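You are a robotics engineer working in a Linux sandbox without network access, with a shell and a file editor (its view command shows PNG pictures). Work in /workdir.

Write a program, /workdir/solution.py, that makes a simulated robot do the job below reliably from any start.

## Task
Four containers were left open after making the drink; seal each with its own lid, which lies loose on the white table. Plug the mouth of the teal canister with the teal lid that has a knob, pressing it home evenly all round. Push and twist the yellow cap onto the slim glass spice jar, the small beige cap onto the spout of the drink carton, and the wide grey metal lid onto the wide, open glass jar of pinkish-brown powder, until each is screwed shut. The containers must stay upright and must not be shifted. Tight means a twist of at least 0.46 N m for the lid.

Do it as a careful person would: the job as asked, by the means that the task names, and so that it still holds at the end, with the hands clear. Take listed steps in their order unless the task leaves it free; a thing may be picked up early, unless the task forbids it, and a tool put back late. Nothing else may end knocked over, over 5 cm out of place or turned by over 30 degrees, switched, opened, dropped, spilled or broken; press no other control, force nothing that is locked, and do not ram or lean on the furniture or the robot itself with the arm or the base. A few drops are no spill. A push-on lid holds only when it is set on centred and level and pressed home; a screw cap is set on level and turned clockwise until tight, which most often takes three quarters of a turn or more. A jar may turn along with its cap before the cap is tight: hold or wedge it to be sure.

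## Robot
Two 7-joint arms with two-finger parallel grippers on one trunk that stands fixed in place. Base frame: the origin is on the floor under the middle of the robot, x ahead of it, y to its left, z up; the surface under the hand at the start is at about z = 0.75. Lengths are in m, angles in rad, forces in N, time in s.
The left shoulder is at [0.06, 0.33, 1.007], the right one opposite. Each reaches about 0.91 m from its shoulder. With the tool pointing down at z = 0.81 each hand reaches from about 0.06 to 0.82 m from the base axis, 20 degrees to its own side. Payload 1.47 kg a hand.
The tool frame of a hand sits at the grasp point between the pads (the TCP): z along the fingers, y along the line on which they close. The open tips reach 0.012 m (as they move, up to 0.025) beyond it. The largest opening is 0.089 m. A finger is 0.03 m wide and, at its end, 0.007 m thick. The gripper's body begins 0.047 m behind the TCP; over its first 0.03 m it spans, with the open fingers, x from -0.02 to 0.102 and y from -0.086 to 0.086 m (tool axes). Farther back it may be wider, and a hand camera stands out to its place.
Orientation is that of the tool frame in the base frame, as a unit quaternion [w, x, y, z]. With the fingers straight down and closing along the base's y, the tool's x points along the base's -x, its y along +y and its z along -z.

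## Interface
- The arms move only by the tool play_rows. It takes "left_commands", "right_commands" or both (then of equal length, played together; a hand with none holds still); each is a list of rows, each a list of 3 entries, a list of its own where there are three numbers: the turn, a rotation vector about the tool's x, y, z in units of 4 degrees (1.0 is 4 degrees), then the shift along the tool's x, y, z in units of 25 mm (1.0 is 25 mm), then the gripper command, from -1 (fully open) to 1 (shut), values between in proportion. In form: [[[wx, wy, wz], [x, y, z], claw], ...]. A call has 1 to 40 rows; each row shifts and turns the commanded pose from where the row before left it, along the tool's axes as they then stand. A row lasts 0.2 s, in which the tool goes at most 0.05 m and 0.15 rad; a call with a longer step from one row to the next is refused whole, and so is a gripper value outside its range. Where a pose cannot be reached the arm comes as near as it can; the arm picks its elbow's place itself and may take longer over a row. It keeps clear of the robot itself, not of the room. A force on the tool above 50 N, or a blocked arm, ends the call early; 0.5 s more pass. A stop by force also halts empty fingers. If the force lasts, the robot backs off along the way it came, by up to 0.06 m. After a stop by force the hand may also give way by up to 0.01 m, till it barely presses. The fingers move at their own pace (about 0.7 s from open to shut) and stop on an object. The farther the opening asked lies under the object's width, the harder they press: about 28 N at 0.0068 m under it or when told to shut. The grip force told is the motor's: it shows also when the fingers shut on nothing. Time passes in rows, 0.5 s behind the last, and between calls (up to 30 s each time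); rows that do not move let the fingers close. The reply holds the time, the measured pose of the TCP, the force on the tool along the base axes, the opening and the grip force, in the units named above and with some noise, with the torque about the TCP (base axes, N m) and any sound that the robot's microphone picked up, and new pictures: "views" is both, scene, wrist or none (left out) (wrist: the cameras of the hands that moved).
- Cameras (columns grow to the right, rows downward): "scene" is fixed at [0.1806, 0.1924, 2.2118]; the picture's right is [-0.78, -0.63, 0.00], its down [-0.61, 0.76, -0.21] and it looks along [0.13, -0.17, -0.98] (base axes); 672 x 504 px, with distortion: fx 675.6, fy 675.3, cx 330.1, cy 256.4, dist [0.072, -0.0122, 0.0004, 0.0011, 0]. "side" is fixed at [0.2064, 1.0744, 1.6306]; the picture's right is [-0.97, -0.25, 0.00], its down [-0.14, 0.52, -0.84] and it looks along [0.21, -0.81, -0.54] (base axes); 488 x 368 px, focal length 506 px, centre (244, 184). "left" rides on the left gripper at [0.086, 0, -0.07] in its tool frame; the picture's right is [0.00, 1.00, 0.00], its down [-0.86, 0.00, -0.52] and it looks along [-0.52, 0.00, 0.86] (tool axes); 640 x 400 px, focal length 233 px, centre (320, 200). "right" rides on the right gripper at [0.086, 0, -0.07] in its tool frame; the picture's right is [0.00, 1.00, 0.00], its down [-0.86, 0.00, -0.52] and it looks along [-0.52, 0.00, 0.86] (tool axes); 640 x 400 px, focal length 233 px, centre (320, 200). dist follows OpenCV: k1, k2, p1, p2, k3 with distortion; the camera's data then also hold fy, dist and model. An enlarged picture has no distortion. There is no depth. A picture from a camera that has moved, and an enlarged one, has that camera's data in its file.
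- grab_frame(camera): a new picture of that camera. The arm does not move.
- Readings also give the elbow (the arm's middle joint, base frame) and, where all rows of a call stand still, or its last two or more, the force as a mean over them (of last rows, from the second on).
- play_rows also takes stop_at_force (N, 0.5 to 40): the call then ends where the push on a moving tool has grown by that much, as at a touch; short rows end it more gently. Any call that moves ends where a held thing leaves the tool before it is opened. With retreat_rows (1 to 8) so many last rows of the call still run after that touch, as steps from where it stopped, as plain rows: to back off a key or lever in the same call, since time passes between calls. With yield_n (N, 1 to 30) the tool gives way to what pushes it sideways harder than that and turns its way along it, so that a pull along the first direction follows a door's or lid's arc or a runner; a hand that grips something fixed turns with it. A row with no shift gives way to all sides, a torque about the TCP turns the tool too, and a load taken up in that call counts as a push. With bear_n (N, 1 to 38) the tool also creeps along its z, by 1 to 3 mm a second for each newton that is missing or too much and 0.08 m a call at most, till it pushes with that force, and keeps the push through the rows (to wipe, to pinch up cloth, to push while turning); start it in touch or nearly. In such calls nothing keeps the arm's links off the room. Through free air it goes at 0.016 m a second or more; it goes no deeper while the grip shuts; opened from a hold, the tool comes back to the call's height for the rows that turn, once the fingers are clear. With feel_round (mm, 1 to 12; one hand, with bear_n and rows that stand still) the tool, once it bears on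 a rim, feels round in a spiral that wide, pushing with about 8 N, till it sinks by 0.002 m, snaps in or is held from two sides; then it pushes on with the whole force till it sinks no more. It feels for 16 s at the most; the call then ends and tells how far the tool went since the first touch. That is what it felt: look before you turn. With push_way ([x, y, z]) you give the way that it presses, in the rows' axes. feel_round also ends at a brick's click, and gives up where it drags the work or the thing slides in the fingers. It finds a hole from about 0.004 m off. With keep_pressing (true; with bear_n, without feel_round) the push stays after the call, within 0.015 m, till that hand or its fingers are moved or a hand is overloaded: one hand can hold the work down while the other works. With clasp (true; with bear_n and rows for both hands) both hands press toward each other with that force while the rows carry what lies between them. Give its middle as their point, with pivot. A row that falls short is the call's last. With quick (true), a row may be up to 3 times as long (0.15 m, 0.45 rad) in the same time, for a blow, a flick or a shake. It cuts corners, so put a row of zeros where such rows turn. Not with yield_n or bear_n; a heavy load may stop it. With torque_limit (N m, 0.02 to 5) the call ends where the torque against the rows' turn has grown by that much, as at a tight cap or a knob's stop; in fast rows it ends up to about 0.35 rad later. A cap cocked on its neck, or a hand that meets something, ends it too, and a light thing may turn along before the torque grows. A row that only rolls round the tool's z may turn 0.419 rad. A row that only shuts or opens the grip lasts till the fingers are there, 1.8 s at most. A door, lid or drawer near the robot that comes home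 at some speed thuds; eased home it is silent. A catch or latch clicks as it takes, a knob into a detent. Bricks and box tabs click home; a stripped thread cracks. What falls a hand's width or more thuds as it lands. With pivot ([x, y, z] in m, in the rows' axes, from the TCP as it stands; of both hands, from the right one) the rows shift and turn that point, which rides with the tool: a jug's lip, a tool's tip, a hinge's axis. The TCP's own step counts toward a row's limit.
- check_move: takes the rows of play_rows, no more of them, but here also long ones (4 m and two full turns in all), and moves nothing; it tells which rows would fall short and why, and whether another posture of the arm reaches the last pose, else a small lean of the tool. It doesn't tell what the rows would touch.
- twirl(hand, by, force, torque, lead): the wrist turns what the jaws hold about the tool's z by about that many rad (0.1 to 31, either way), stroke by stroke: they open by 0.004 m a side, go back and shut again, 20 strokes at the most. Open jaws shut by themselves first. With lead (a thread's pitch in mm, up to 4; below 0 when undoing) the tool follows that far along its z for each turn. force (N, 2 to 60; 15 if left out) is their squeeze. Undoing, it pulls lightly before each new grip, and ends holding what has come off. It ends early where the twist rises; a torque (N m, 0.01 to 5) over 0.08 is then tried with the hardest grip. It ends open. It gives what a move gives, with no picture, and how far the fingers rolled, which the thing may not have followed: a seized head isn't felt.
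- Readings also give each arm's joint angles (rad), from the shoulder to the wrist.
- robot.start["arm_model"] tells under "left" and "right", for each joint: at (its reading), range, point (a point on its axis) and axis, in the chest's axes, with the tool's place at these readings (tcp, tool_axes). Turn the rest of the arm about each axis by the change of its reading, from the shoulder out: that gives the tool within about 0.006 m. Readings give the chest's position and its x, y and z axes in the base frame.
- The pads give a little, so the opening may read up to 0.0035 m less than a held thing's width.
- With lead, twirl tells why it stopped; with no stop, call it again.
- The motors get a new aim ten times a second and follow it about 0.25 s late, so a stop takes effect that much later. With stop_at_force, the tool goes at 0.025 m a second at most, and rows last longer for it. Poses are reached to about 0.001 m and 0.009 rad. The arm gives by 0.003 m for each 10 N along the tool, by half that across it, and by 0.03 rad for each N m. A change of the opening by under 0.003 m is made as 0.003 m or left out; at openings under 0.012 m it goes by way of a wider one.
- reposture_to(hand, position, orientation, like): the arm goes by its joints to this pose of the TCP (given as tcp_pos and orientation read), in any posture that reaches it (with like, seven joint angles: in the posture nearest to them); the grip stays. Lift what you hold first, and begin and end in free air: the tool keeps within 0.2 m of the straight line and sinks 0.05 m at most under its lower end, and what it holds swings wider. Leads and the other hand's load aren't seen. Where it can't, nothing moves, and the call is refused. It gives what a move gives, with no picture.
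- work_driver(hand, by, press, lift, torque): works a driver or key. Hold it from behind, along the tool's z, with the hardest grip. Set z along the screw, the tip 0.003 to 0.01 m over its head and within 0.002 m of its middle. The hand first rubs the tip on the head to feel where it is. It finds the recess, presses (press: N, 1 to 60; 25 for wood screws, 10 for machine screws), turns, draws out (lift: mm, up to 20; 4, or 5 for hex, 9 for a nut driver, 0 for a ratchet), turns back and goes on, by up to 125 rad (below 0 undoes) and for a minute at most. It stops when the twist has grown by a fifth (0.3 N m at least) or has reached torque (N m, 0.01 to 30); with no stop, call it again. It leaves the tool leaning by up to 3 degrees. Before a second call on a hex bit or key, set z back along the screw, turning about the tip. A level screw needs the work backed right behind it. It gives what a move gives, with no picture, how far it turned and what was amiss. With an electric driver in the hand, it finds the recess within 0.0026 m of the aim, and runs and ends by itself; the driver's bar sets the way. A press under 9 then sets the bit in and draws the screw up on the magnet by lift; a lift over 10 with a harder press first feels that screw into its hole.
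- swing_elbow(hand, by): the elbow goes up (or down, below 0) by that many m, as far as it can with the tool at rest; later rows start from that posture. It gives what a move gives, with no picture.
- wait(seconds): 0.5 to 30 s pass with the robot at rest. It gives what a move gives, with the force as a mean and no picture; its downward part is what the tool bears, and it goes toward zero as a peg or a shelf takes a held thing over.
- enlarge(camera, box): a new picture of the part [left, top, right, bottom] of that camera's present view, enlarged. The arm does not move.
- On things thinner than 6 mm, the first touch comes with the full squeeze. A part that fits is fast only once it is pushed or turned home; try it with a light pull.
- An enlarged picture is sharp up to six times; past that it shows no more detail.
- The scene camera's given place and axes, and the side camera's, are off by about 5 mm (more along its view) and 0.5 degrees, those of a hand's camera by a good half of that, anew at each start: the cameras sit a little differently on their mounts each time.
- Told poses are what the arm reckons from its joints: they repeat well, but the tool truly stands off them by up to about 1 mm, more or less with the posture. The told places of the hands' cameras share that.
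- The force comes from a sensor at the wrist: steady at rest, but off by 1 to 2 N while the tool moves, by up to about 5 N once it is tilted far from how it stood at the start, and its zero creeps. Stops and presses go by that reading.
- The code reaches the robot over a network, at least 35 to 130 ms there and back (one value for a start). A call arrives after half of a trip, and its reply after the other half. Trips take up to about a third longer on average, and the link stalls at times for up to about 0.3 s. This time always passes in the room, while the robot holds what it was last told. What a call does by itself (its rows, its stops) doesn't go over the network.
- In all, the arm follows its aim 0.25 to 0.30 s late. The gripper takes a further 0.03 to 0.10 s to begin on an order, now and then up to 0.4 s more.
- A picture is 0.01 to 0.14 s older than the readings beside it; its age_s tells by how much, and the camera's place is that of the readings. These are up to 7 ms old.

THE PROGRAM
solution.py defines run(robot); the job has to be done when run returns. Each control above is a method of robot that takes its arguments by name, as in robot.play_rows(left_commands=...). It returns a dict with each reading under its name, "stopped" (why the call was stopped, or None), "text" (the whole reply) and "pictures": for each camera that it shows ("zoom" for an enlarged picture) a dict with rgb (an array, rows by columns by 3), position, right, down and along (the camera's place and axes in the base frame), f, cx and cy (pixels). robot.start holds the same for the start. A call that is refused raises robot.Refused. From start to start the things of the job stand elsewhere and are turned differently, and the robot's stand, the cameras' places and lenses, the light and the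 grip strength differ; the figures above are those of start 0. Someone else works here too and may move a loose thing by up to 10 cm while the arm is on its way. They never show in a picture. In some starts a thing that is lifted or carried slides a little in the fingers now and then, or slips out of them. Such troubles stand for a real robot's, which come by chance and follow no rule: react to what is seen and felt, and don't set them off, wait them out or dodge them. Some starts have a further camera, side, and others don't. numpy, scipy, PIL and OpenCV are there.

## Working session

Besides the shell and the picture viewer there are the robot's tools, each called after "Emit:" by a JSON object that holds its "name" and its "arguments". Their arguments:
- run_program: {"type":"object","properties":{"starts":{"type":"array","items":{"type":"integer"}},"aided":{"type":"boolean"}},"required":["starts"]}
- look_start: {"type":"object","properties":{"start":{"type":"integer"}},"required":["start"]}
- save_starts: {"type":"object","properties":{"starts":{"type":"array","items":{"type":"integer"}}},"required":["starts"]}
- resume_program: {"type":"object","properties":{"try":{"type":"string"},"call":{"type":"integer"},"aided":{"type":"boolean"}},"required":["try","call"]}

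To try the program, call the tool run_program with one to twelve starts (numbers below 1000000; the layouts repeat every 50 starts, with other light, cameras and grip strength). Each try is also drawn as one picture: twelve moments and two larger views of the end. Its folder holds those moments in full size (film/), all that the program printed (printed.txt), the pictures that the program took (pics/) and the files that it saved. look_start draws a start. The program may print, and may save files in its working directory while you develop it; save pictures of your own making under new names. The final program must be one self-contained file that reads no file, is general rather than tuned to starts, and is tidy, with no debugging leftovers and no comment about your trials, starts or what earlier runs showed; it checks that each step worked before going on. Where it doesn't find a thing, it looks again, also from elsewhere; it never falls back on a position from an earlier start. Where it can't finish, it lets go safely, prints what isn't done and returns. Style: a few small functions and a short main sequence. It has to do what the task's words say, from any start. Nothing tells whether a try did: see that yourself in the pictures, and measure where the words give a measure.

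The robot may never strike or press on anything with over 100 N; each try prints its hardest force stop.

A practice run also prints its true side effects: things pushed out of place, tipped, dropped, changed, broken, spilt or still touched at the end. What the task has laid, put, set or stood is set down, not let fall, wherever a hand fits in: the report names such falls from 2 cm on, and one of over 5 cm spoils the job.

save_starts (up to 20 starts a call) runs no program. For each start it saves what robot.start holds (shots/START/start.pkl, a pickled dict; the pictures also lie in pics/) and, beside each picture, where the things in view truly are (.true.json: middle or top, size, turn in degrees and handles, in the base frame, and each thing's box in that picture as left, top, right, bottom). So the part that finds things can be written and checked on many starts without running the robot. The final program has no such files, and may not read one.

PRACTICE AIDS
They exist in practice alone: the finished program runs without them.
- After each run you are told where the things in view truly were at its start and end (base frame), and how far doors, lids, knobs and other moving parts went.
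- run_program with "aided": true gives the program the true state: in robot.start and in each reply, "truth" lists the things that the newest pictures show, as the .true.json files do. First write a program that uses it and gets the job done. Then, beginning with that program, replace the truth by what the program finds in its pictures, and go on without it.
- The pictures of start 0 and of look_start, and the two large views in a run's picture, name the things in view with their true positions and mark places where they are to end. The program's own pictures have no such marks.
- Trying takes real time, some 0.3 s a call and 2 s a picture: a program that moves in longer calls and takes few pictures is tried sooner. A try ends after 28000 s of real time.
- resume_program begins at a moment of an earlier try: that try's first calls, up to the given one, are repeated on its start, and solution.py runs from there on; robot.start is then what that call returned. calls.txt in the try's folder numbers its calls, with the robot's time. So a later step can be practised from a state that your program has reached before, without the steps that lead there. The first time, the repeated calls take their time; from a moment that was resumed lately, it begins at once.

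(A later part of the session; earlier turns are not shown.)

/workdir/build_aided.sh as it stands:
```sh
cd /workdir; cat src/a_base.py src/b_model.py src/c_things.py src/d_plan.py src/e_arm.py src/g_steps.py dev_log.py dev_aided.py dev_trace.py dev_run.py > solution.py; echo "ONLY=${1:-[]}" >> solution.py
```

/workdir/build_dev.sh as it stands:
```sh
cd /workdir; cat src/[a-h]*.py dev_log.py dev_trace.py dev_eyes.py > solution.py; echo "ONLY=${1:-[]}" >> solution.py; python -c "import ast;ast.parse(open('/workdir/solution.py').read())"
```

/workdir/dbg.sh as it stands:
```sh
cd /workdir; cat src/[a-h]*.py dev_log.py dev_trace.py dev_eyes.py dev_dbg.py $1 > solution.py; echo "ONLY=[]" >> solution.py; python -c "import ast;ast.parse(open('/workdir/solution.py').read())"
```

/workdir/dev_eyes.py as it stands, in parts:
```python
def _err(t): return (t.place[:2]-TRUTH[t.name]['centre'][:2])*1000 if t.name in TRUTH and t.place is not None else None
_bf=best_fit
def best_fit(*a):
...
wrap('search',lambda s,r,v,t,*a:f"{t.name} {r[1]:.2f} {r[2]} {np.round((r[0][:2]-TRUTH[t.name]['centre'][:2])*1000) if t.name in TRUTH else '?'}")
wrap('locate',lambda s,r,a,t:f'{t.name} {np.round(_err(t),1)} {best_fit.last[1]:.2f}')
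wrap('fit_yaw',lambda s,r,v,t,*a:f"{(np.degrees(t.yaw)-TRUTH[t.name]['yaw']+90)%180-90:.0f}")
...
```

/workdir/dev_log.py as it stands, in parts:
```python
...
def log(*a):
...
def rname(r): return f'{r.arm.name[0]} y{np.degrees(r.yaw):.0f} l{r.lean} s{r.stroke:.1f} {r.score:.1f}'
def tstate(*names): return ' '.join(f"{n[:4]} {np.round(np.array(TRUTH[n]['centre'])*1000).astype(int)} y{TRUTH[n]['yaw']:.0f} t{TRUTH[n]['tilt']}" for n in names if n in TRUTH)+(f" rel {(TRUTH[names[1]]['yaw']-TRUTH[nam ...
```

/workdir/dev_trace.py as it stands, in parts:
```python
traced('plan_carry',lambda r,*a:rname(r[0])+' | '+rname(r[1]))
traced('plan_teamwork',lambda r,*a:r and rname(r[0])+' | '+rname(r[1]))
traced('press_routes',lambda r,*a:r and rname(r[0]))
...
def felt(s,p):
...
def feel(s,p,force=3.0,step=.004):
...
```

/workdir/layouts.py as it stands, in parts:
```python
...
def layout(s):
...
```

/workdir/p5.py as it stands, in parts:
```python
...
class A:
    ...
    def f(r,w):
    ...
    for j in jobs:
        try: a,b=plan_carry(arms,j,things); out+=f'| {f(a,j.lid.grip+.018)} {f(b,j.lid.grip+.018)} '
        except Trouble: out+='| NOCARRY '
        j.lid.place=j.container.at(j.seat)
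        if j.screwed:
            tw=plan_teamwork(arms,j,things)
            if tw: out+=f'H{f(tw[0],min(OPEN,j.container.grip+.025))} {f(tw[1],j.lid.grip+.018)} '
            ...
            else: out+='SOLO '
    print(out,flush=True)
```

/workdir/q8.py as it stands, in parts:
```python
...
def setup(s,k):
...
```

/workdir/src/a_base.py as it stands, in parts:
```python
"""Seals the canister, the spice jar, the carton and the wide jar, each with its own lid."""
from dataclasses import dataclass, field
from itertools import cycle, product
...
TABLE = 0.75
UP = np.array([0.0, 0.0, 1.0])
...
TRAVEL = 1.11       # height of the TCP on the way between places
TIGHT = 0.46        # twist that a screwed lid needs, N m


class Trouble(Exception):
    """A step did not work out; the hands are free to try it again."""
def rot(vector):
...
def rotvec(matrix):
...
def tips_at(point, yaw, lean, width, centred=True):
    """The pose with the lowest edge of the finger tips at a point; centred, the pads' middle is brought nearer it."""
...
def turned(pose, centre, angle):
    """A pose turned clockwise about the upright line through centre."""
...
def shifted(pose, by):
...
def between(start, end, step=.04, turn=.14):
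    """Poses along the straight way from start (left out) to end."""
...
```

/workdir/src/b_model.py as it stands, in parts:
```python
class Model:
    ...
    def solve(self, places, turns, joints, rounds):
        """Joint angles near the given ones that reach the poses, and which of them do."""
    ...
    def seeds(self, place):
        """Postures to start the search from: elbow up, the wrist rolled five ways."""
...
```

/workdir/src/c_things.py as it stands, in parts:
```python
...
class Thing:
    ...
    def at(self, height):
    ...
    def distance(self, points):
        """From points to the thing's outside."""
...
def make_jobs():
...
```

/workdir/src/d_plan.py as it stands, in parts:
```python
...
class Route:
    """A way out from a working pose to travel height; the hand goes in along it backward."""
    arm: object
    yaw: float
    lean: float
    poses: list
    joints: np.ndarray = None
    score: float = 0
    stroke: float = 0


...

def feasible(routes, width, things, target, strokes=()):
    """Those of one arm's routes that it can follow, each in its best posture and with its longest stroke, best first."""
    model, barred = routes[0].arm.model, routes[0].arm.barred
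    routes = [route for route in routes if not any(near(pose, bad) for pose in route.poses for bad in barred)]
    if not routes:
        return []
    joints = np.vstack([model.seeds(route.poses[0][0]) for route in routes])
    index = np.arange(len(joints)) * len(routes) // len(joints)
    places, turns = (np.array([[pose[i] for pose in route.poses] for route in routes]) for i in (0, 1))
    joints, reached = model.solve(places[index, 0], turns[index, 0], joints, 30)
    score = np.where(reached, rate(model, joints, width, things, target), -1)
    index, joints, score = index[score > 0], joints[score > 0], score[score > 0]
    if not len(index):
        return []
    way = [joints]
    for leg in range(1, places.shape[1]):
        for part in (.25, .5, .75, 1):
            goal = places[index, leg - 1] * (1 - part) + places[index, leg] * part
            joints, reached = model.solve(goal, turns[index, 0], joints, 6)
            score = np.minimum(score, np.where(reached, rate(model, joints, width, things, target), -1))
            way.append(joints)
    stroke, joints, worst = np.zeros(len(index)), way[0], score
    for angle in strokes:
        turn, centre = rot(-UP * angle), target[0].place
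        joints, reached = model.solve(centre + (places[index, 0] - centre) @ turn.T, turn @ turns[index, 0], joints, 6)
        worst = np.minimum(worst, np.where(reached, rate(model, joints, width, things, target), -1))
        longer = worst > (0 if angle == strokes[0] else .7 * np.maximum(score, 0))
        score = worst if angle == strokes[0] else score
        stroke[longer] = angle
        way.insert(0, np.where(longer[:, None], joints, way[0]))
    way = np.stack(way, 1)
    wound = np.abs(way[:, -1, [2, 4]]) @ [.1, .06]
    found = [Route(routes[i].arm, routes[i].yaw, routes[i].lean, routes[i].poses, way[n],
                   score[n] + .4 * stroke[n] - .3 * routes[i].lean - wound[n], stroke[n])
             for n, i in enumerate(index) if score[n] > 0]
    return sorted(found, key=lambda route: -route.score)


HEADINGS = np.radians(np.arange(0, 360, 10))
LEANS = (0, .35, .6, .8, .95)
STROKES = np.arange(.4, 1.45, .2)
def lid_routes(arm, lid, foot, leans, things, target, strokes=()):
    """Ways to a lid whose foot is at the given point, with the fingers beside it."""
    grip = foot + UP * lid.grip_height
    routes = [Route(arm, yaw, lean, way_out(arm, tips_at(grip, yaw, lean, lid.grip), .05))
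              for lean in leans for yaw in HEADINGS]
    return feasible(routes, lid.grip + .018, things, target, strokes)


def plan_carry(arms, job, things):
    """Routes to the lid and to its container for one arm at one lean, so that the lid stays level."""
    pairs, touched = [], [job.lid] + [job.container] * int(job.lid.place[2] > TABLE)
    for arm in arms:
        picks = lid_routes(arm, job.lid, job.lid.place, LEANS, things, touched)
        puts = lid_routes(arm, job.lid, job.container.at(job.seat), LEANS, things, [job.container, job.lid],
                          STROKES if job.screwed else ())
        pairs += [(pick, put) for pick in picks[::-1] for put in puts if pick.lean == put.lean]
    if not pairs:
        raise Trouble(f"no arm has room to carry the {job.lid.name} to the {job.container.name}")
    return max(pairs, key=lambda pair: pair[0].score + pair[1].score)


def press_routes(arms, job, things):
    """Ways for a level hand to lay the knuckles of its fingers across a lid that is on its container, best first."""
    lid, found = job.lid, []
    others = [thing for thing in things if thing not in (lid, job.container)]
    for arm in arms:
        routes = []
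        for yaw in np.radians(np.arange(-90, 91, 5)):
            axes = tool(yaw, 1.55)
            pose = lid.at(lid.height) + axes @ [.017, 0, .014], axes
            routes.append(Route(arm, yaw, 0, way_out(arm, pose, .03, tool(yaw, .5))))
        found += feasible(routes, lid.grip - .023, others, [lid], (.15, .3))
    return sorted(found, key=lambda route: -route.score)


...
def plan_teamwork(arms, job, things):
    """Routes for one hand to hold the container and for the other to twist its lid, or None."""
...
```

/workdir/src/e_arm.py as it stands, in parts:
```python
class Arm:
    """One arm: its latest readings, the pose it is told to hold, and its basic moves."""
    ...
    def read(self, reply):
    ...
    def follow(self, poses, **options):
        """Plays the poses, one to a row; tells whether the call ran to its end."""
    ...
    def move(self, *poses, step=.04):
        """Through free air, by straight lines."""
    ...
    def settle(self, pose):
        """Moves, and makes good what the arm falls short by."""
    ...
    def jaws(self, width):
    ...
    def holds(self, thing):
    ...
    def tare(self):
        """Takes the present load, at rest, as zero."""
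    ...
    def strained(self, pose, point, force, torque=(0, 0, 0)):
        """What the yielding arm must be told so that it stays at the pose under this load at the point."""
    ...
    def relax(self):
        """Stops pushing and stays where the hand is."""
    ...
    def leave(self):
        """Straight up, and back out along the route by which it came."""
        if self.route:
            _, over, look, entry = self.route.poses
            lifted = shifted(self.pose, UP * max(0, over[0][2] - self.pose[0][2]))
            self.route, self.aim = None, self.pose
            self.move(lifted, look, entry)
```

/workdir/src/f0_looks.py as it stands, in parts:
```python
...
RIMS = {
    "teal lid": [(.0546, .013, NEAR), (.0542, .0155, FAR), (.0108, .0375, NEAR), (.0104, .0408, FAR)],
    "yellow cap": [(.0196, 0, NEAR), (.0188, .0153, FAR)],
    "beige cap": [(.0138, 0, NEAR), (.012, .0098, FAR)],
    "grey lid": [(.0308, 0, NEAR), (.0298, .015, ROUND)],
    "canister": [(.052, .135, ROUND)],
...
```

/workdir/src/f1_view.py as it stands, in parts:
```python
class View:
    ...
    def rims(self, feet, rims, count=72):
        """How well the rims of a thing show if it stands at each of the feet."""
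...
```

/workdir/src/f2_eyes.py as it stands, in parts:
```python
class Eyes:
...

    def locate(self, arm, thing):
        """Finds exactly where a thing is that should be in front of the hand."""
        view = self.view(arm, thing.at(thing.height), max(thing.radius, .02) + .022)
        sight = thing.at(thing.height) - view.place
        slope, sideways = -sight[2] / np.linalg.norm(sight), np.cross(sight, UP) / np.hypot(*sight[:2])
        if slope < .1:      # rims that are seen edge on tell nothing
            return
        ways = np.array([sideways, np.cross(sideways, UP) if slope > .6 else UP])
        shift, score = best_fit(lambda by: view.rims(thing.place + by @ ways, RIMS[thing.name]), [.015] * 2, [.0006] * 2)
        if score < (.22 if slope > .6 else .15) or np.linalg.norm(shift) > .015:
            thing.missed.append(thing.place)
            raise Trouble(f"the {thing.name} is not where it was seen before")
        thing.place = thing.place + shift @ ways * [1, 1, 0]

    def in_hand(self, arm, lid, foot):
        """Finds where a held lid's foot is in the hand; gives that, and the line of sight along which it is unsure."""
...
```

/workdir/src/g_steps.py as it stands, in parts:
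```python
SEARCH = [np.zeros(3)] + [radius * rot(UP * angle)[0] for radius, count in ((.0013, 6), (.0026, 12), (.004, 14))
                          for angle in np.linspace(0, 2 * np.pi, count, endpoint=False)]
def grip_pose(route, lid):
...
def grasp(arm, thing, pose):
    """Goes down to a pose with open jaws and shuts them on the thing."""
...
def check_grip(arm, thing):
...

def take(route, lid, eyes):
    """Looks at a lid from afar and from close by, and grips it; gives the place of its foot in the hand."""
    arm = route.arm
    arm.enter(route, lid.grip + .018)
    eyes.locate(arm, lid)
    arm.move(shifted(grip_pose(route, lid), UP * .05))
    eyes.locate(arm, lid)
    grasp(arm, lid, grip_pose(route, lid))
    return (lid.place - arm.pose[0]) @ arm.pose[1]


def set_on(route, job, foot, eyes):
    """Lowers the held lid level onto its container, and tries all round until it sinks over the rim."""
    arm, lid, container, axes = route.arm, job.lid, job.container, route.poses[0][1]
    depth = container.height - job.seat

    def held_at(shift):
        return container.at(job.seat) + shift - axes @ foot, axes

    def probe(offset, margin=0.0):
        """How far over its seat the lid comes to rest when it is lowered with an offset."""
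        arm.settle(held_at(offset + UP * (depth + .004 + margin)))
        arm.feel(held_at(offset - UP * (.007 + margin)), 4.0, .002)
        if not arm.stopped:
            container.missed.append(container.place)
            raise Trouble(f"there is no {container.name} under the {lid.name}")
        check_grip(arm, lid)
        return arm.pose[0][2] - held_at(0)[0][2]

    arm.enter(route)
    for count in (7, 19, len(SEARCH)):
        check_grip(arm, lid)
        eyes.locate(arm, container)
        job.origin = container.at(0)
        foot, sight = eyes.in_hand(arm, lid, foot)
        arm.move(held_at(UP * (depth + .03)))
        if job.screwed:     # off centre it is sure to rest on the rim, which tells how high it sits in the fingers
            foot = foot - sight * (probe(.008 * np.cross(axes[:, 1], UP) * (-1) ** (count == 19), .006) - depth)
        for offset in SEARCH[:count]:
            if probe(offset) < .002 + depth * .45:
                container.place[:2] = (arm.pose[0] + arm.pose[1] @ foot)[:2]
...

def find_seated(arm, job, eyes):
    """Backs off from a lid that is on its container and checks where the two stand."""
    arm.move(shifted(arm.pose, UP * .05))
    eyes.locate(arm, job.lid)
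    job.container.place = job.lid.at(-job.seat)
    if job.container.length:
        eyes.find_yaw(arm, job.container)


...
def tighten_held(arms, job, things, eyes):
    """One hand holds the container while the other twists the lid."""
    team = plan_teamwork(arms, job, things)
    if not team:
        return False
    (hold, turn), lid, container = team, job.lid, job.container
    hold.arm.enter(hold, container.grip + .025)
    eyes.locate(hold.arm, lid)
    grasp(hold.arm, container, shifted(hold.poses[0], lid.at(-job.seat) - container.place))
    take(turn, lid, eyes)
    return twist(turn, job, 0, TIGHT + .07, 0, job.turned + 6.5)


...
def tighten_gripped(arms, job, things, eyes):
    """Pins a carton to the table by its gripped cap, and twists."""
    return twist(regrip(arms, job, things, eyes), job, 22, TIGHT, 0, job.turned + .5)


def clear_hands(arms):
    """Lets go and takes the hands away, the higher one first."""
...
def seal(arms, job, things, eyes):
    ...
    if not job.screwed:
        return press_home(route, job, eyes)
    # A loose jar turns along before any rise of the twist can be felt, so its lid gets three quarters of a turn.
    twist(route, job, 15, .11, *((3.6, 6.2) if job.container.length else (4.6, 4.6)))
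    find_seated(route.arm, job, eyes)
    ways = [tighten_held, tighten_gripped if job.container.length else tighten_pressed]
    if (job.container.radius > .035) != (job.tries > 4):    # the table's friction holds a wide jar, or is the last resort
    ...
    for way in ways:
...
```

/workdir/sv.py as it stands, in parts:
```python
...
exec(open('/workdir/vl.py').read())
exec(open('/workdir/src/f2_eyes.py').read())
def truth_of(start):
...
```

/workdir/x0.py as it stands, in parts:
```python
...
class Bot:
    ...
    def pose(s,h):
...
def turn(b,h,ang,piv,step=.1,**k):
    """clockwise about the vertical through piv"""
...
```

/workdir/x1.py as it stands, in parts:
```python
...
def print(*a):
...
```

```bash
cd /workdir; mkdir -p old/src4; cp src/*.py old/src4/; python - <<'E'
def sub(f,*pairs):
    s=open(f).read()
    for a,b in pairs:
        assert s.count(a)==1,(f,a,s.count(a))
        s=s.replace(a,b)
    open(f,'w').write(s)
def cut(f,a,b):
    s=open(f).read(); return s[s.index(a):s.index(b)]
sub('src/a_base.py',("import dataclass, field","import dataclass, field, replace"))
P='src/d_plan.py'
sub(P,('''    """A way out from a working pose to travel height; the hand goes in along it backward."""''',
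 '''    """Poses that an arm can pass through; mostly the way out from a working pose, along which the hand also goes in."""'''),
("    stroke: float = 0\n","    stroke: float = 0       # how far the hand can turn about the work\n    trunk: object = None    # the route that this one branches from\n"),
("""    joints = np.vstack([model.seeds(route.poses[0][0]) for route in routes])
""","""    joints = np.vstack([route.trunk.joints[-1] if route.trunk else model.seeds(route.poses[0][0]) for route in routes])
"""),
(cut(P,"    for leg in range(1, places","            score = np.minimum(score"),
"""    for leg in range(places.shape[1] - 1):
        place, axes = places[index, leg], turns[index, leg]
        shift, swing = places[index, leg + 1] - place, rotvec(turns[index, leg + 1] @ axes.transpose(0, 2, 1))
        for part in np.linspace(0, 1, int(max(3, np.abs(shift).max() / .05, np.abs(swing).max() / .3)) + 2)[1:]:
            joints, reached = model.solve(place + shift * part, rot(swing * part) @ axes, joints, 6)
"""),
(cut(P,"    found = [Route(routes[i].arm","    return sorted(found, key=lambda route: -route.score)\n\n\nHEAD"),
"""    found = [replace(routes[i], joints=way[n], stroke=stroke[n],
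                     score=routes[i].score + score[n] + .4 * stroke[n] - .3 * abs(routes[i].lean) - wound[n])
             for n, i in enumerate(index) if score[n] > 0]
"""),
("target, strokes=()):\n    \"\"\"Ways to a lid","target, strokes=(), rise=.05):\n    \"\"\"Ways to a lid"),
("tips_at(grip, yaw, lean, lid.grip), .05))","tips_at(grip, yaw, lean, lid.grip), rise))"),
(cut(P,"def plan_carry","def press_routes"),'''def crossing(put, lid, turn):
    """The way in along a route as far as over the container, from there level across to the lid, and down to it."""
    _, over, look, entry = put.poses
    pick = tips_at(lid.at(lid.grip_height), put.yaw + turn, put.lean, lid.grip)
    above = shifted(pick, UP * (over[0][2] - pick[0][2]))
    return Route(put.arm, put.yaw + turn, put.lean, [entry, look, over, above, pick], score=put.score, trunk=put)


def plan_carry(arms, job, things):
    """The way for one hand to carry a lid level to its container, no higher than need be."""
    lid, container = job.lid, job.container
    line = np.linspace(lid.place, container.place, 40) * [1, 1, 0]
    top = max(thing.at(thing.height)[2] for thing in things if thing.distance(line).min() < lid.radius + .025)
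    for spare in (.025, .09, .16):
        found = []
        for arm in arms:
            puts = lid_routes(arm, lid, container.at(job.seat), LEANS, things, [container, lid],
                              STROKES if job.screwed else (), top + spare - TABLE - job.seat)
            routes = [crossing(put, lid, turn) for put in puts[::len(puts) // 120 + 1] for turn in np.arange(-2.5, 3, .5)]
            found += routes and feasible(routes, lid.grip + .018, things, [container, lid])
        if found:
            return max(found, key=lambda route: route.score)
    raise Trouble(f"no arm has room to carry the {lid.name} to the {container.name}")


'''))
sub('src/e_arm.py',("self.move(lifted, look, entry)","self.move(lifted, over, look, entry)"))
G='src/g_steps.py'
sub(G,(cut(G,"def take(","def find_seated"),'''def take(route, lid, eyes):
    """Looks at a lid from where the hand is and from close by, and grips it; gives the place of its foot in the hand."""
    arm = route.arm
    eyes.locate(arm, lid)
    arm.move(shifted(grip_pose(route, lid), UP * .04))
    eyes.locate(arm, lid)
    grasp(arm, lid, grip_pose(route, lid))
    return (lid.place - arm.pose[0]) @ arm.pose[1]


def set_on(route, job, foot, eyes):
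    """Lowers the held lid level onto its container, and tries all round until it sinks over the rim."""
    arm, lid, container, axes = route.arm, job.lid, job.container, route.poses[0][1]
    depth = container.height - job.seat

    def held_at(shift):
        return container.at(job.seat) + shift - axes @ foot, axes

    def probe(offset, margin=0.0):
        """How far over its seat the lid comes to rest when it is lowered with an offset."""
        arm.settle(held_at(offset + UP * (depth + .004 + margin)))
        arm.feel(held_at(offset - UP * (.007 + margin)), 4.0, .002)
        check_grip(arm, lid)
        if not arm.stopped:
            container.missed.append(container.place)
            raise Trouble(f"there is no {container.name} under the {lid.name}")
        return arm.pose[0][2] - held_at(0)[0][2]

    for count, side in ((7, 1), (len(SEARCH), -1)):
        arm.move(held_at(UP * (depth + .025)))
        foot, sight = eyes.in_hand(arm, lid, foot)
        if job.screwed:     # off centre it is sure to rest on the rim, which tells how high it sits in the fingers
            foot = foot - sight * (probe(.008 * side * np.cross(axes[:, 1], UP), .006) - depth)
        for offset in SEARCH[:count]:
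            if probe(offset) < .002 + depth * .45:
                container.place[:2] = (arm.pose[0] + arm.pose[1] @ foot)[:2]
                lid.place, job.placed = container.at(job.seat), True
                return
    raise Trouble(f"the {lid.name} does not go onto the {container.name}")


def carry(arms, job, things, eyes):
    """Finds the container's mouth, fetches the lid and sets it on; where that fails the lid is laid back."""
    pick, lid = plan_carry(arms, job, things), job.lid
    put, arm, (over, above) = pick.trunk, pick.arm, pick.poses[2:4]
    arm.enter(put, lid.grip + .018)
    if lid.place[2] == TABLE:       # else it lies on the mouth
        eyes.locate(arm, job.container)
        arm.move(shifted(put.poses[0], UP * .03))       # from here the camera errs on the mouth as it will on the lid
        eyes.locate(arm, job.container)
    job.origin = job.container.at(0)
    arm.move(over, above)
    foot = take(pick, lid, eyes)
    try:
        arm.move(above, over)
        set_on(put, job, foot, eyes)
    except Trouble:
        if arm.holds(lid):
            arm.move(shifted(arm.pose, UP * (over[0][2] - arm.pose[0][2])), above, shifted(grip_pose(pick, lid), UP * .025))
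            arm.feel(shifted(grip_pose(pick, lid), UP * -.008))
        raise
    return put


def regrip(arms, job, things, eyes):
    """Takes hold again of a lid that is already on its container."""
    routes = [route for arm in arms for route in
              lid_routes(arm, job.lid, job.lid.place, LEANS, things, [job.container, job.lid], STROKES)]
    if not routes:
        raise Trouble(f"no arm has room to reach the {job.lid.name}")
    route = max(routes, key=lambda option: option.score)
    route.arm.enter(route, job.lid.grip + .018)
    take(route, job.lid, eyes)
    return route


def twist(route, job, force, most, eyes):
    """Pushes on the gripped lid and turns it stroke by stroke until it is tight, or has been turned by most rad in all.

    Ends with open jaws, and tells whether it is tight.
    """
    arm, lid, torque, goal = route.arm, job.lid, 0.0, TIGHT + .07
    while True:
        arm.tare()
        start, centre, angle = arm.pose, lid.at(lid.height), 0.0
        way = between(arm.aim, arm.strained(start, centre, UP * force), .005)
        while angle < route.stroke - .03 and job.turned < most and torque < goal:
            step = min(max(np.clip((goal + .05 - torque) / 1.8, .09, .27), RUN_DOWN - job.turned), route.stroke - angle)
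            way += [arm.strained(turned(start, centre, part), centre, UP * force)
                    for part in np.linspace(angle, angle + step, int(step / .08) + 2)[1:]]
            if not arm.follow(way + way[-1:] * 3):
                raise Trouble(f"the twist on the {lid.name} was stopped ({arm.stopped})")
            angle, job.turned, torque, way = angle + step, job.turned + step, arm.felt(centre)[1][2], []
        arm.relax()
        arm.jaws(lid.grip + .014)
        if job.turned >= most or torque >= goal:
            return torque >= goal
        arm.move(*[turned(start, centre, part) for part in np.linspace(angle, 0, int(angle / .139) + 2)])
        eyes.locate(arm, lid, .003 * max(0, 1 - job.turned / RUN_DOWN))
        arm.settle(grip_pose(route, lid))
        arm.jaws(0)
        check_grip(arm, lid)


'''),
("""    take(turn, lid, eyes)
    return twist(turn, job, 0, TIGHT + .07, 0, job.turned + 6.5)""","""    turn.arm.enter(turn, lid.grip + .018)
    take(turn, lid, eyes)
    return twist(turn, job, 0, job.turned + 6.5, eyes)"""),
("job, 22, TIGHT, 0, job.turned + .5)","job, 22, job.turned + 1.1, eyes)"),
(cut(G,"    # A loose jar turns along","    find_seated(route.arm, job, eyes)\n    ways"),"    twist(route, job, 15, RUN_DOWN - .01, eyes)\n"))
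sub('src/a_base.py',("needs, N m\n","needs, N m\nRUN_DOWN = 4.3      # turn that takes a screwed lid freely down to its seat\n"))
F='src/f2_eyes.py'
sub(F,('''def locate(self, arm, thing):
        """Finds exactly where a thing is that should be in front of the hand."""''','''def locate(self, arm, thing, raised=0.0):
        """Finds exactly where a thing is that should be in front of the hand, raised by so much over its place."""'''),
("view.rims(thing.place + by @ ways, RIMS[thing.name]), [.015]","view.rims(thing.at(raised) + by @ ways, RIMS[thing.name]), [.015]"))
sub('dev_eyes.py',("lambda s,r,a,t:f'{t.name} {np.round(_err(t),1)} {best_fit.last[1]:.2f}'","lambda s,r,a,t,*x:f'{t.name} {np.round(_err(t),1)} {best_fit.last[1]:.2f}'+(f' stroke '+tstate(CONT[t.name],t.name) if x else '')"),
("def _err(t)","CONT={j.lid.name:j.container.name for j in make_jobs()}\ndef _err(t)"))
sub('dev_trace.py',("rname(r[0])+' | '+rname(r[1]))\ntraced('plan_team","rname(r)+' | '+rname(r.trunk)+f' z{r.poses[2][0][2]:.2f}')\ntraced('plan_team"))
open('dev_trace.py','a').write('''_enter=Arm.enter
def enter(s,route,width=None):
    _enter(s,route,width); d=np.abs(route.joints-s.joints).max(1).min()
    if d>.12: log('   POSTURE',s.name,f'{d:.2f}',s.joints,route.joints[np.abs(route.joints-s.joints).max(1).argmin()])
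Arm.enter=enter
''')
sub('p5.py',("try: a,b=plan_carry(arms,j,things); out+=f'| {f(a,j.lid.grip+.018)} {f(b,j.lid.grip+.018)} '","try: a=plan_carry(arms,j,things); out+=f'| {f(a,j.lid.grip+.018)} s{a.trunk.stroke:.1f} z{a.poses[2][0][2]:.2f} '"),
("        if j.screwed:\n","        if j.screwed and 0:\n"),("print(out,flush","print(out,round(time.time()-t0),flush"))
E
(python p5.py $(seq 0 17) > v/a.txt & python p5.py $(seq 18 34) > v/b.txt; wait); cat v/a.txt v/b.txt
```

```text
 0 | r0.00/2.0 s0.0 z0.96 | r0.00/2.6 s1.4 z0.90 | r0.00/2.4 s1.4 z1.01 | l0.35/2.2 s1.0 z0.90  10
 1 | l0.35/1.8 s0.0 z0.97 | l0.60/1.9 s0.8 z0.97 | r0.00/2.6 s1.4 z1.01 | l0.35/2.3 s1.4 z0.90  8
 2 | r0.35/1.8 s0.0 z1.04 | l0.00/2.6 s1.4 z0.90 | r0.95/1.8 s1.4 z1.01 | l0.35/2.3 s1.4 z0.90  8
 3 | l0.00/2.0 s0.0 z0.96 | l0.00/2.6 s1.4 z0.90 | r0.00/2.6 s1.4 z1.01 | l0.80/2.0 s1.4 z0.91  9
 4 | r0.00/2.0 s0.0 z0.96 | r0.00/2.6 s1.4 z0.90 | r0.35/2.2 s1.4 z1.01 | l0.80/1.7 s0.6 z0.91  7
 5 | l0.60/1.6 s0.0 z0.97 | l0.35/2.3 s1.4 z0.91 | r0.00/2.5 s1.4 z1.01 | l0.00/2.6 s1.4 z0.90  9
 6 | r0.35/1.8 s0.0 z1.04 | l0.00/2.5 s1.4 z0.90 | r0.60/2.1 s1.4 z1.01 | l0.60/2.0 s1.4 z0.91  8
 7 | l0.35/1.8 s0.0 z0.97 | l0.00/2.6 s1.4 z0.90 | r0.00/2.5 s1.4 z1.01 | l0.00/2.4 s1.4 z0.90  8
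 8 | l0.00/2.0 s0.0 z0.96 | l0.60/2.0 s1.4 z0.91 | r0.00/2.6 s1.4 z1.01 | l0.80/1.8 s1.2 z0.91  7
 9 | r0.60/1.6 s0.0 z0.97 | l0.60/2.1 s1.4 z0.91 | r0.60/2.1 s1.4 z1.01 | l0.60/2.1 s1.4 z0.91  5
10 | r0.35/1.8 s0.0 z0.97 | l0.60/2.1 s1.4 z0.91 | r0.60/2.0 s1.4 z1.01 | l0.60/2.1 s1.4 z0.91  7
11 | r0.35/1.8 s0.0 z0.97 | l0.35/2.2 s1.4 z0.90 | r0.00/2.6 s1.4 z1.01 | l0.35/2.2 s1.2 z0.90  7
12 | l0.35/1.8 s0.0 z0.97 | l0.80/1.8 s1.4 z0.90 | r0.35/2.3 s1.4 z1.01 | l0.80/1.6 s0.6 z0.91  6
13 | l0.35/1.8 s0.0 z0.97 | l0.00/2.2 s1.4 z0.90 | r0.35/2.3 s1.4 z1.01 | l0.35/2.3 s1.4 z0.90  6
14 | l0.00/2.0 s0.0 z0.96 | l0.00/2.6 s1.4 z0.90 | r0.00/2.0 s1.4 z1.01 | l0.00/2.1 s1.4 z0.90  7
15 | r0.60/1.6 s0.0 z0.97 | l0.80/2.0 s1.4 z0.91 | r0.35/2.3 s1.4 z1.01 | l0.35/2.3 s1.4 z0.90  6
16 | l0.00/2.0 s0.0 z0.96 | l0.00/2.6 s1.4 z0.90 | r0.95/1.5 s1.2 z1.01 | l0.35/2.3 s1.4 z0.91  6
17 | r0.35/1.8 s0.0 z0.97 | r0.35/2.3 s1.4 z0.90 | r0.00/2.6 s1.4 z1.01 | l0.35/2.3 s1.4 z0.90  7
18 | r0.35/1.8 s0.0 z0.97 | r0.60/2.1 s1.4 z0.97 | r0.00/2.6 s1.4 z1.01 | l0.60/2.1 s1.4 z0.91  8
19 | r0.00/2.0 s0.0 z0.96 | l0.80/1.9 s1.4 z0.90 | r0.00/2.6 s1.4 z1.01 | l0.60/2.1 s1.4 z0.91  7
20 | l0.35/1.8 s0.0 z0.97 | l0.00/2.1 s1.4 z0.90 | r0.95/1.9 s1.4 z1.01 | l0.35/2.3 s1.4 z0.90  7
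21 | l0.00/2.0 s0.0 z0.96 | l0.60/2.1 s1.4 z0.91 | r0.80/1.8 s1.4 z1.01 | l0.00/2.5 s1.4 z0.90  9
22 | l0.00/2.0 s0.0 z0.96 | l0.00/2.6 s1.4 z0.90 | r0.00/2.6 s1.4 z1.01 | l0.80/1.9 s1.2 z0.91  7
23 | l0.00/2.0 s0.0 z0.96 | l0.00/2.6 s1.4 z0.90 | r0.00/2.6 s1.4 z1.01 | l0.60/2.1 s1.4 z0.91  8
24 | l0.00/2.0 s0.0 z0.96 | l0.00/2.5 s1.4 z0.90 | NOCARRY | l0.80/2.0 s1.4 z0.91  13
25 | l0.00/2.0 s0.0 z0.96 | l0.00/2.5 s1.4 z0.90 | r0.00/2.6 s1.4 z1.01 | l0.35/2.3 s1.4 z0.90  8
26 | l0.00/2.0 s0.0 z0.96 | l0.00/2.5 s1.4 z0.90 | NOCARRY | l0.35/2.3 s1.4 z0.90  11
27 | r0.35/1.8 s0.0 z0.97 | l0.00/2.5 s1.4 z0.90 | r0.00/2.6 s1.4 z1.01 | l0.00/1.8 s1.4 z0.90  7
28 | l0.00/2.0 s0.0 z0.96 | l0.60/2.1 s1.4 z0.91 | r0.00/2.6 s1.4 z1.01 | l0.80/1.8 s1.0 z0.91  7
29 | l0.00/1.8 s0.0 z0.96 | l0.35/2.3 s1.4 z0.90 | r0.00/2.6 s1.4 z1.01 | l0.95/1.1 s0.6 z0.90  5
30 | l0.00/2.0 s0.0 z0.96 | l0.00/2.6 s1.4 z0.90 | r0.60/1.4 s1.4 z1.01 | l0.35/2.3 s1.4 z0.90  6
31 | l0.00/2.0 s0.0 z0.96 | l0.00/2.6 s1.4 z0.90 | r0.00/2.6 s1.4 z1.01 | l0.60/2.0 !syrup13 s1.4 z0.91  6
32 | l0.35/1.8 s0.0 z0.97 | l0.00/2.6 s1.4 z0.90 | r0.00/2.5 s1.4 z1.01 | l0.35/2.3 s1.4 z0.90  6
33 | l0.35/1.8 s0.0 z0.97 | l0.00/2.6 s1.4 z0.90 | r0.00/2.6 s1.4 z1.01 | l0.95/1.6 !scale16 s0.6 z0.90  5
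34 | l0.00/2.0 s0.0 z0.96 | l0.00/2.5 s1.4 z0.90 | r0.00/2.6 s1.4 z1.01 | l0.00/2.5 s1.4 z0.90  8
```

```bash
cd /workdir; cat > q9.py <<'E'
__name__='x'
exec(open('q8.py').read())
for s in (24,26):
    arms,job,things=setup(s,2); job.lid.place=np.r_[layout(s)['beige cap'][:2],TABLE]
    print(s,[(t.name[:4],*np.round(t.place[:2],2).tolist()) for t in things],np.degrees(job.container.yaw).round())
    for a in arms:
        for nm,R in (('pick',lid_routes(a,job.lid,job.lid.place,LEANS,things,[job.lid])),('pickT',lid_routes(a,job.lid,job.lid.place,LEANS,things,[job.lid,job.container],(),.23)),('put',lid_routes(a,job.lid,job.container.at(job.seat),LEANS,things,[job.container,job.lid],STROKES,.033))):
            print('  ',a.name,nm,{l:sorted({round(np.degrees(r.yaw)) for r in R if r.lean==l})[::3] for l in LEANS if any(r.lean==l for r in R)} if nm!='put' else len(R))
E
python q9.py
```

```text
24 [('teal', 0.48, 0.02), ('cani', 0.48, 0.02), ('yell', 0.41, 0.16), ('spic', 0.41, 0.16), ('beig', 0.43, -0.28), ('cart', 0.4, -0.24), ('grey', 0.58, 0.31), ('wide', 0.85, 0.2)] -69.0
   left pick {}
   left pickT {}
   left put 111
   right pick {}
   right pickT {}
   right put 385
26 [('teal', 0.46, 0.02), ('cani', 0.46, 0.02), ('yell', 0.73, 0.21), ('spic', 0.73, 0.21), ('beig', 0.43, -0.28), ('cart', 0.39, -0.26), ('grey', 0.58, 0.31), ('wide', 0.79, 0.34)] 6.0
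   left pick {}
   left pickT {}
   left put 101
   right pick {}
   right pickT {}
   right put 373
```

```bash
cd /workdir; cat > dev_gt.py <<'E'
_tp=tighten_pressed
def tighten_pressed(arms,job,things,eyes):
    r=_tp(arms,job,things,eyes)
    if job.container.radius<.035: return r
    clear_hands(arms); team=plan_teamwork(arms,job,things)
    if not team: return r
    (hold,turn),lid,container=team,job.lid,job.container
    hold.arm.enter(hold,container.grip+.025); eyes.locate(hold.arm,lid)
    grasp(hold.arm,container,shifted(hold.poses[0],lid.at(-job.seat)-container.place))
    a=turn.arm; a.enter(turn,lid.grip+.018); take(turn,lid,eyes); a.tare(); st=a.pose; c=lid.at(lid.height); out=[]
    for k in range(1,14):
        a.follow([turned(st,c,k*.018)]*4); tq=a.felt(c)[1][2]; a.robot.grab_frame(camera=a.name)
        out.append(f"{tq:.2f}@{(TRUTH['grey lid']['yaw']-TRUTH['wide jar']['yaw'])%360:.0f}")
        if tq>.75: break
    log('GT',' '.join(out)); a.relax()
    return True
E
sed -i 's/dev_eyes.py >/dev_eyes.py $2 >/' build_dev.sh; sh build_dev.sh "[]" dev_gt.py; cat > q9.py <<'E'
__name__='x'
exec(open('q8.py').read())
for s in range(35):
    arms,job,things=setup(s,3); t=plan_teamwork(arms,job,things)
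    if t: print(s,[(x.arm.name[0],round(np.degrees(x.yaw)),x.lean,round(float(x.score),1)) for x in t],end='; ')
E
python q9.py
```

```text
0 [('l', -80, 1.25, -0.2), ('r', 60, 1.1, 0.5)]; 4 [('l', -70, 1.25, -0.5), ('r', 60, 1.25, 0.5)]; 5 [('l', -130, 1.4, -0.2), ('r', 50, 0.6, 1.0)]; 7 [('l', -90, 1.25, -0.2), ('r', 70, 0.95, 0.4)]; 15 [('l', -90, 1.25, -0.2), ('r', 70, 0.95, 0.8)]; 17 [('l', -90, 1.25, -0.4), ('r', 60, 1.1, 0.7)]; 18 [('l', -80, 1.25, -0.2), ('r', 60, 1.25, -0.2)]; 19 [('l', -70, 1.4, -0.3), ('r', 60, 0.95, -0.0)]; 21 [('l', -90, 1.25, -0.2), ('r', 70, 1.1, 0.6)]; 25 [('l', -80, 1.4, -0.3), ('r', 50, 1.25, -0.4)]; 34 [('l', -100, 1.25, -0.2), ('r', 80, 0.8, 0.9)]; 
```

Emit:
{"name": "run_program", "arguments": {"starts": [0,5,7,15,21,34,10,29], "aided": true}}

```text
start 0: the program ran to its end; ended at 817 s after 573 calls; force stops 0; side effects: none; picture: runs/049_start0/film.png
truly, at the start (base frame, m): canister middle [0.563, -0.198, 0.817], turned -97.0 degrees; spice jar middle [0.28, 0.123, 0.8], turned 157.0 degrees; almond drink carton middle [0.264, -0.053, 0.851], turned -117.0 degrees; carob jar middle [0.785, 0.1, 0.801], turned -1.0 degrees; lid middle [0.345, -0.28, 0.755], turned -90.0 degrees; lid middle [0.415, 0.22, 0.759], turned -90.0 degrees
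truly, at the end (base frame, m): canister middle [0.563, -0.198, 0.817], turned -97.0 degrees; spice jar middle [0.272, 0.122, 0.8], turned 132.0 degrees; almond drink carton middle [0.258, -0.053, 0.851], turned -122.0 degrees; carob jar middle [0.784, 0.099, 0.801], turned -90.0 degrees
truly, parts that move: syrup bottle flip lid turns from 0 (shut) to 150 (open) degrees: -0 at the start, -0 to -0 on the way, -0 at the end; kitchen scale tare button slides from 0 (shut) to 2 (open) mm: -0 at the start, -0 to -0 on the way, -0 at the end
canister: sealed
spice jar: sealed
carton: sealed
wide jar: sealed

start 5: the program ran to its end; ended at 644 s after 415 calls; force stops 0; side effects: none; picture: runs/049_start5/film.png
truly, at the start (base frame, m): canister middle [0.611, -0.203, 0.817], turned 14.0 degrees; spice jar middle [0.644, -0.059, 0.8], turned -40.0 degrees; almond drink carton middle [0.37, -0.21, 0.851], turned -108.0 degrees; carob jar middle [0.522, 0.055, 0.801], turned -88.0 degrees; lid middle [0.529, 0.22, 0.759], turned -90.0 degrees
truly, at the end (base frame, m): canister middle [0.611, -0.203, 0.817], turned 14.0 degrees; spice jar middle [0.641, -0.061, 0.8], turned -53.0 degrees; almond drink carton middle [0.369, -0.211, 0.851], turned -113.0 degrees; carob jar middle [0.52, 0.053, 0.801], turned -145.0 degrees; lid middle [0.369, -0.211, 0.951], turned 53.0 degrees
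truly, parts that move: syrup bottle flip lid turns from 0 (shut) to 150 (open) degrees: -0 at the start, -0 to -0 on the way, -0 at the end; kitchen scale tare button slides from 0 (shut) to 2 (open) mm: -0 at the start, -0 to -0 on the way, -0 at the end
canister: sealed
spice jar: sealed
carton: sealed
wide jar: sealed

start 7: the program ran to its end; ended at 650 s after 454 calls; force stops 0; side effects: none; picture: runs/049_start7/film.png
truly, at the start (base frame, m): canister middle [0.429, 0.097, 0.817], turned -124.0 degrees; spice jar middle [0.47, 0.294, 0.8], turned 143.0 degrees; almond drink carton middle [0.37, -0.197, 0.851], turned -152.0 degrees; carob jar middle [0.729, 0.206, 0.801], turned 45.0 degrees; lid middle [0.55, 0.251, 0.759], turned -90.0 degrees; lid middle [0.63, 0.341, 0.757], turned -90.0 degrees; kitchen scale tare button middle [0.622, 0.44, 0.769], slid to -0.0 (shut 0.0, open 0.002)
truly, at the end (base frame, m): canister middle [0.428, 0.097, 0.817], turned -124.0 degrees; spice jar middle [0.469, 0.299, 0.8], turned 125.0 degrees; almond drink carton middle [0.371, -0.197, 0.851], turned -153.0 degrees; carob jar middle [0.729, 0.203, 0.801], turned -49.0 degrees; lid middle [0.371, -0.197, 0.951], turned 56.0 degrees; lid middle [0.469, 0.299, 0.845], turned 50.0 degrees
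truly, parts that move: kitchen scale tare button slides from 0 (shut) to 2 (open) mm: -0 at the start, -0 to -0 on the way, -0 at the end; syrup bottle flip lid turns from 0 (shut) to 150 (open) degrees: -0 at the start, -0 to -0 on the way, -0 at the end
canister: sealed
spice jar: sealed
carton: sealed
wide jar: sealed

start 15: the program ran to its end; ended at 849 s after 541 calls; force stops 0; side effects: none; picture: runs/049_start15/film.png
truly, at the start (base frame, m): canister middle [0.376, -0.03, 0.817], turned 179.0 degrees; spice jar middle [0.847, 0.168, 0.8], turned 129.0 degrees; almond drink carton middle [0.447, -0.372, 0.851], turned -77.0 degrees; carob jar middle [0.728, 0.155, 0.801], turned -92.0 degrees; lid middle [0.584, 0.22, 0.759], turned -90.0 degrees
truly, at the end (base frame, m): canister middle [0.376, -0.031, 0.817], turned 178.0 degrees; spice jar middle [0.848, 0.166, 0.8], turned 36.0 degrees; almond drink carton middle [0.444, -0.374, 0.851], turned -81.0 degrees; carob jar middle [0.729, 0.154, 0.801], turned -150.0 degrees; lid middle [0.444, -0.374, 0.951], turned 24.0 degrees
truly, parts that move: syrup bottle flip lid turns from 0 (shut) to 150 (open) degrees: -0 at the start, -0 to -0 on the way, -0 at the end; kitchen scale tare button slides from 0 (shut) to 2 (open) mm: -0 at the start, -0 to -0 on the way, -0 at the end
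canister: sealed
spice jar: not done: the yellow cap is on, but did not prove to be tight
carton: sealed
wide jar: sealed

start 21: the program ran to its end; ended at 613 s after 415 calls; force stops 0; side effects: none; picture: runs/049_start21/film.png
truly, at the start (base frame, m): canister middle [0.383, -0.172, 0.817], turned 79.0 degrees; spice jar middle [0.528, 0.155, 0.8], turned 64.0 degrees; almond drink carton middle [0.345, -0.313, 0.851], turned -58.0 degrees; carob jar middle [0.693, 0.245, 0.801], turned 62.0 degrees; lid middle [0.435, -0.28, 0.755], turned -90.0 degrees; lid middle [0.505, 0.22, 0.759], turned -90.0 degrees
truly, at the end (base frame, m): canister middle [0.383, -0.172, 0.817], turned 79.0 degrees; spice jar middle [0.527, 0.156, 0.8], turned 45.0 degrees; almond drink carton middle [0.343, -0.315, 0.851], turned -63.0 degrees; carob jar middle [0.693, 0.247, 0.801], turned 33.0 degrees; lid middle [0.343, -0.315, 0.951], turned -6.0 degrees; lid middle [0.383, -0.172, 0.893], turned -32.0 degrees
truly, parts that move: kitchen scale tare button slides from 0 (shut) to 2 (open) mm: -0 at the start, -0 to -0 on the way, -0 at the end
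canister: sealed
spice jar: sealed
carton: sealed
wide jar: sealed

start 34: the program ran to its end; ended at 638 s after 425 calls; force stops 0; side effects: none; picture: runs/049_start34/film.png
truly, at the start (base frame, m): canister middle [0.325, -0.114, 0.817], turned 30.0 degrees; spice jar middle [0.538, 0.032, 0.8], turned -133.0 degrees; almond drink carton middle [0.583, -0.228, 0.851], turned -40.0 degrees; carob jar middle [0.619, 0.222, 0.801], turned -34.0 degrees; lid middle [0.43, -0.252, 0.755], turned -90.0 degrees; lid middle [0.5, 0.248, 0.759], turned -90.0 degrees
truly, at the end (base frame, m): canister middle [0.325, -0.114, 0.817], turned 30.0 degrees; spice jar middle [0.536, 0.03, 0.8], turned -145.0 degrees; almond drink carton middle [0.583, -0.227, 0.851], turned -40.0 degrees; carob jar middle [0.619, 0.219, 0.801], turned -92.0 degrees; lid middle [0.583, -0.227, 0.951], turned 57.0 degrees
truly, parts that move: syrup bottle flip lid turns from 0 (shut) to 150 (open) degrees: -0 at the start, -0 to -0 on the way, -0 at the end; kitchen scale tare button slides from 0 (shut) to 2 (open) mm: -0 at the start, -0 to -0 on the way, -0 at the end
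canister: sealed
spice jar: sealed
carton: sealed
wide jar: sealed

start 10: the program ran to its end; ended at 614 s after 430 calls; force stops 0; side effects: none; picture: runs/049_start10/film.png
truly, at the start (base frame, m): canister middle [0.378, -0.023, 0.817], turned -150.0 degrees; spice jar middle [0.528, 0.149, 0.8], turned -8.0 degrees; almond drink carton middle [0.352, -0.326, 0.851], turned -177.0 degrees; carob jar middle [0.69, 0.325, 0.801], turned 180.0 degrees; lid middle [0.519, 0.22, 0.759], turned -90.0 degrees; lid middle [0.449, -0.28, 0.755], turned -90.0 degrees; lid middle [0.599, 0.31, 0.757], turned -90.0 degrees
truly, at the end (base frame, m): canister middle [0.378, -0.022, 0.817], turned -150.0 degrees; spice jar middle [0.526, 0.147, 0.8], turned -16.0 degrees; almond drink carton middle [0.349, -0.33, 0.851], turned 175.0 degrees; carob jar middle [0.69, 0.33, 0.801], turned 116.0 degrees; lid middle [0.349, -0.33, 0.951], turned 20.0 degrees
truly, parts that move: kitchen scale tare button slides from 0 (shut) to 2 (open) mm: -0 at the start, -0 to -0 on the way, -0 at the end
canister: sealed
spice jar: sealed
carton: sealed
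wide jar: sealed

start 29: the program ran to its end; ended at 915 s after 554 calls; force stops 7, the hardest at 53 N; side effects: none; picture: runs/049_start29/film.png
truly, at the start (base frame, m): canister middle [0.333, 0.112, 0.817], turned 154.0 degrees; spice jar middle [0.773, 0.198, 0.8], turned 106.0 degrees; almond drink carton middle [0.366, -0.032, 0.851], turned -142.0 degrees; carob jar middle [0.933, 0.316, 0.801], turned 1.0 degrees; lid middle [0.537, 0.27, 0.759], turned -90.0 degrees
truly, at the end (base frame, m): canister middle [0.332, 0.112, 0.817], turned 154.0 degrees; spice jar middle [0.777, 0.201, 0.8], turned 20.0 degrees; almond drink carton middle [0.367, -0.028, 0.851], turned -146.0 degrees; carob jar middle [0.934, 0.316, 0.801], turned -50.0 degrees
truly, parts that move: syrup bottle flip lid turns from 0 (shut) to 150 (open) degrees: -0 at the start, -0 to -0 on the way, -0 at the end; kitchen scale tare button slides from 0 (shut) to 2 (open) mm: -0 at the start, -0 to -0 on the way, -0 at the end
canister: sealed
spice jar: not done: the yellow cap is on, but did not prove to be tight
carton: sealed
wide jar: not done: the grey lid is on, but did not prove to be tight
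```

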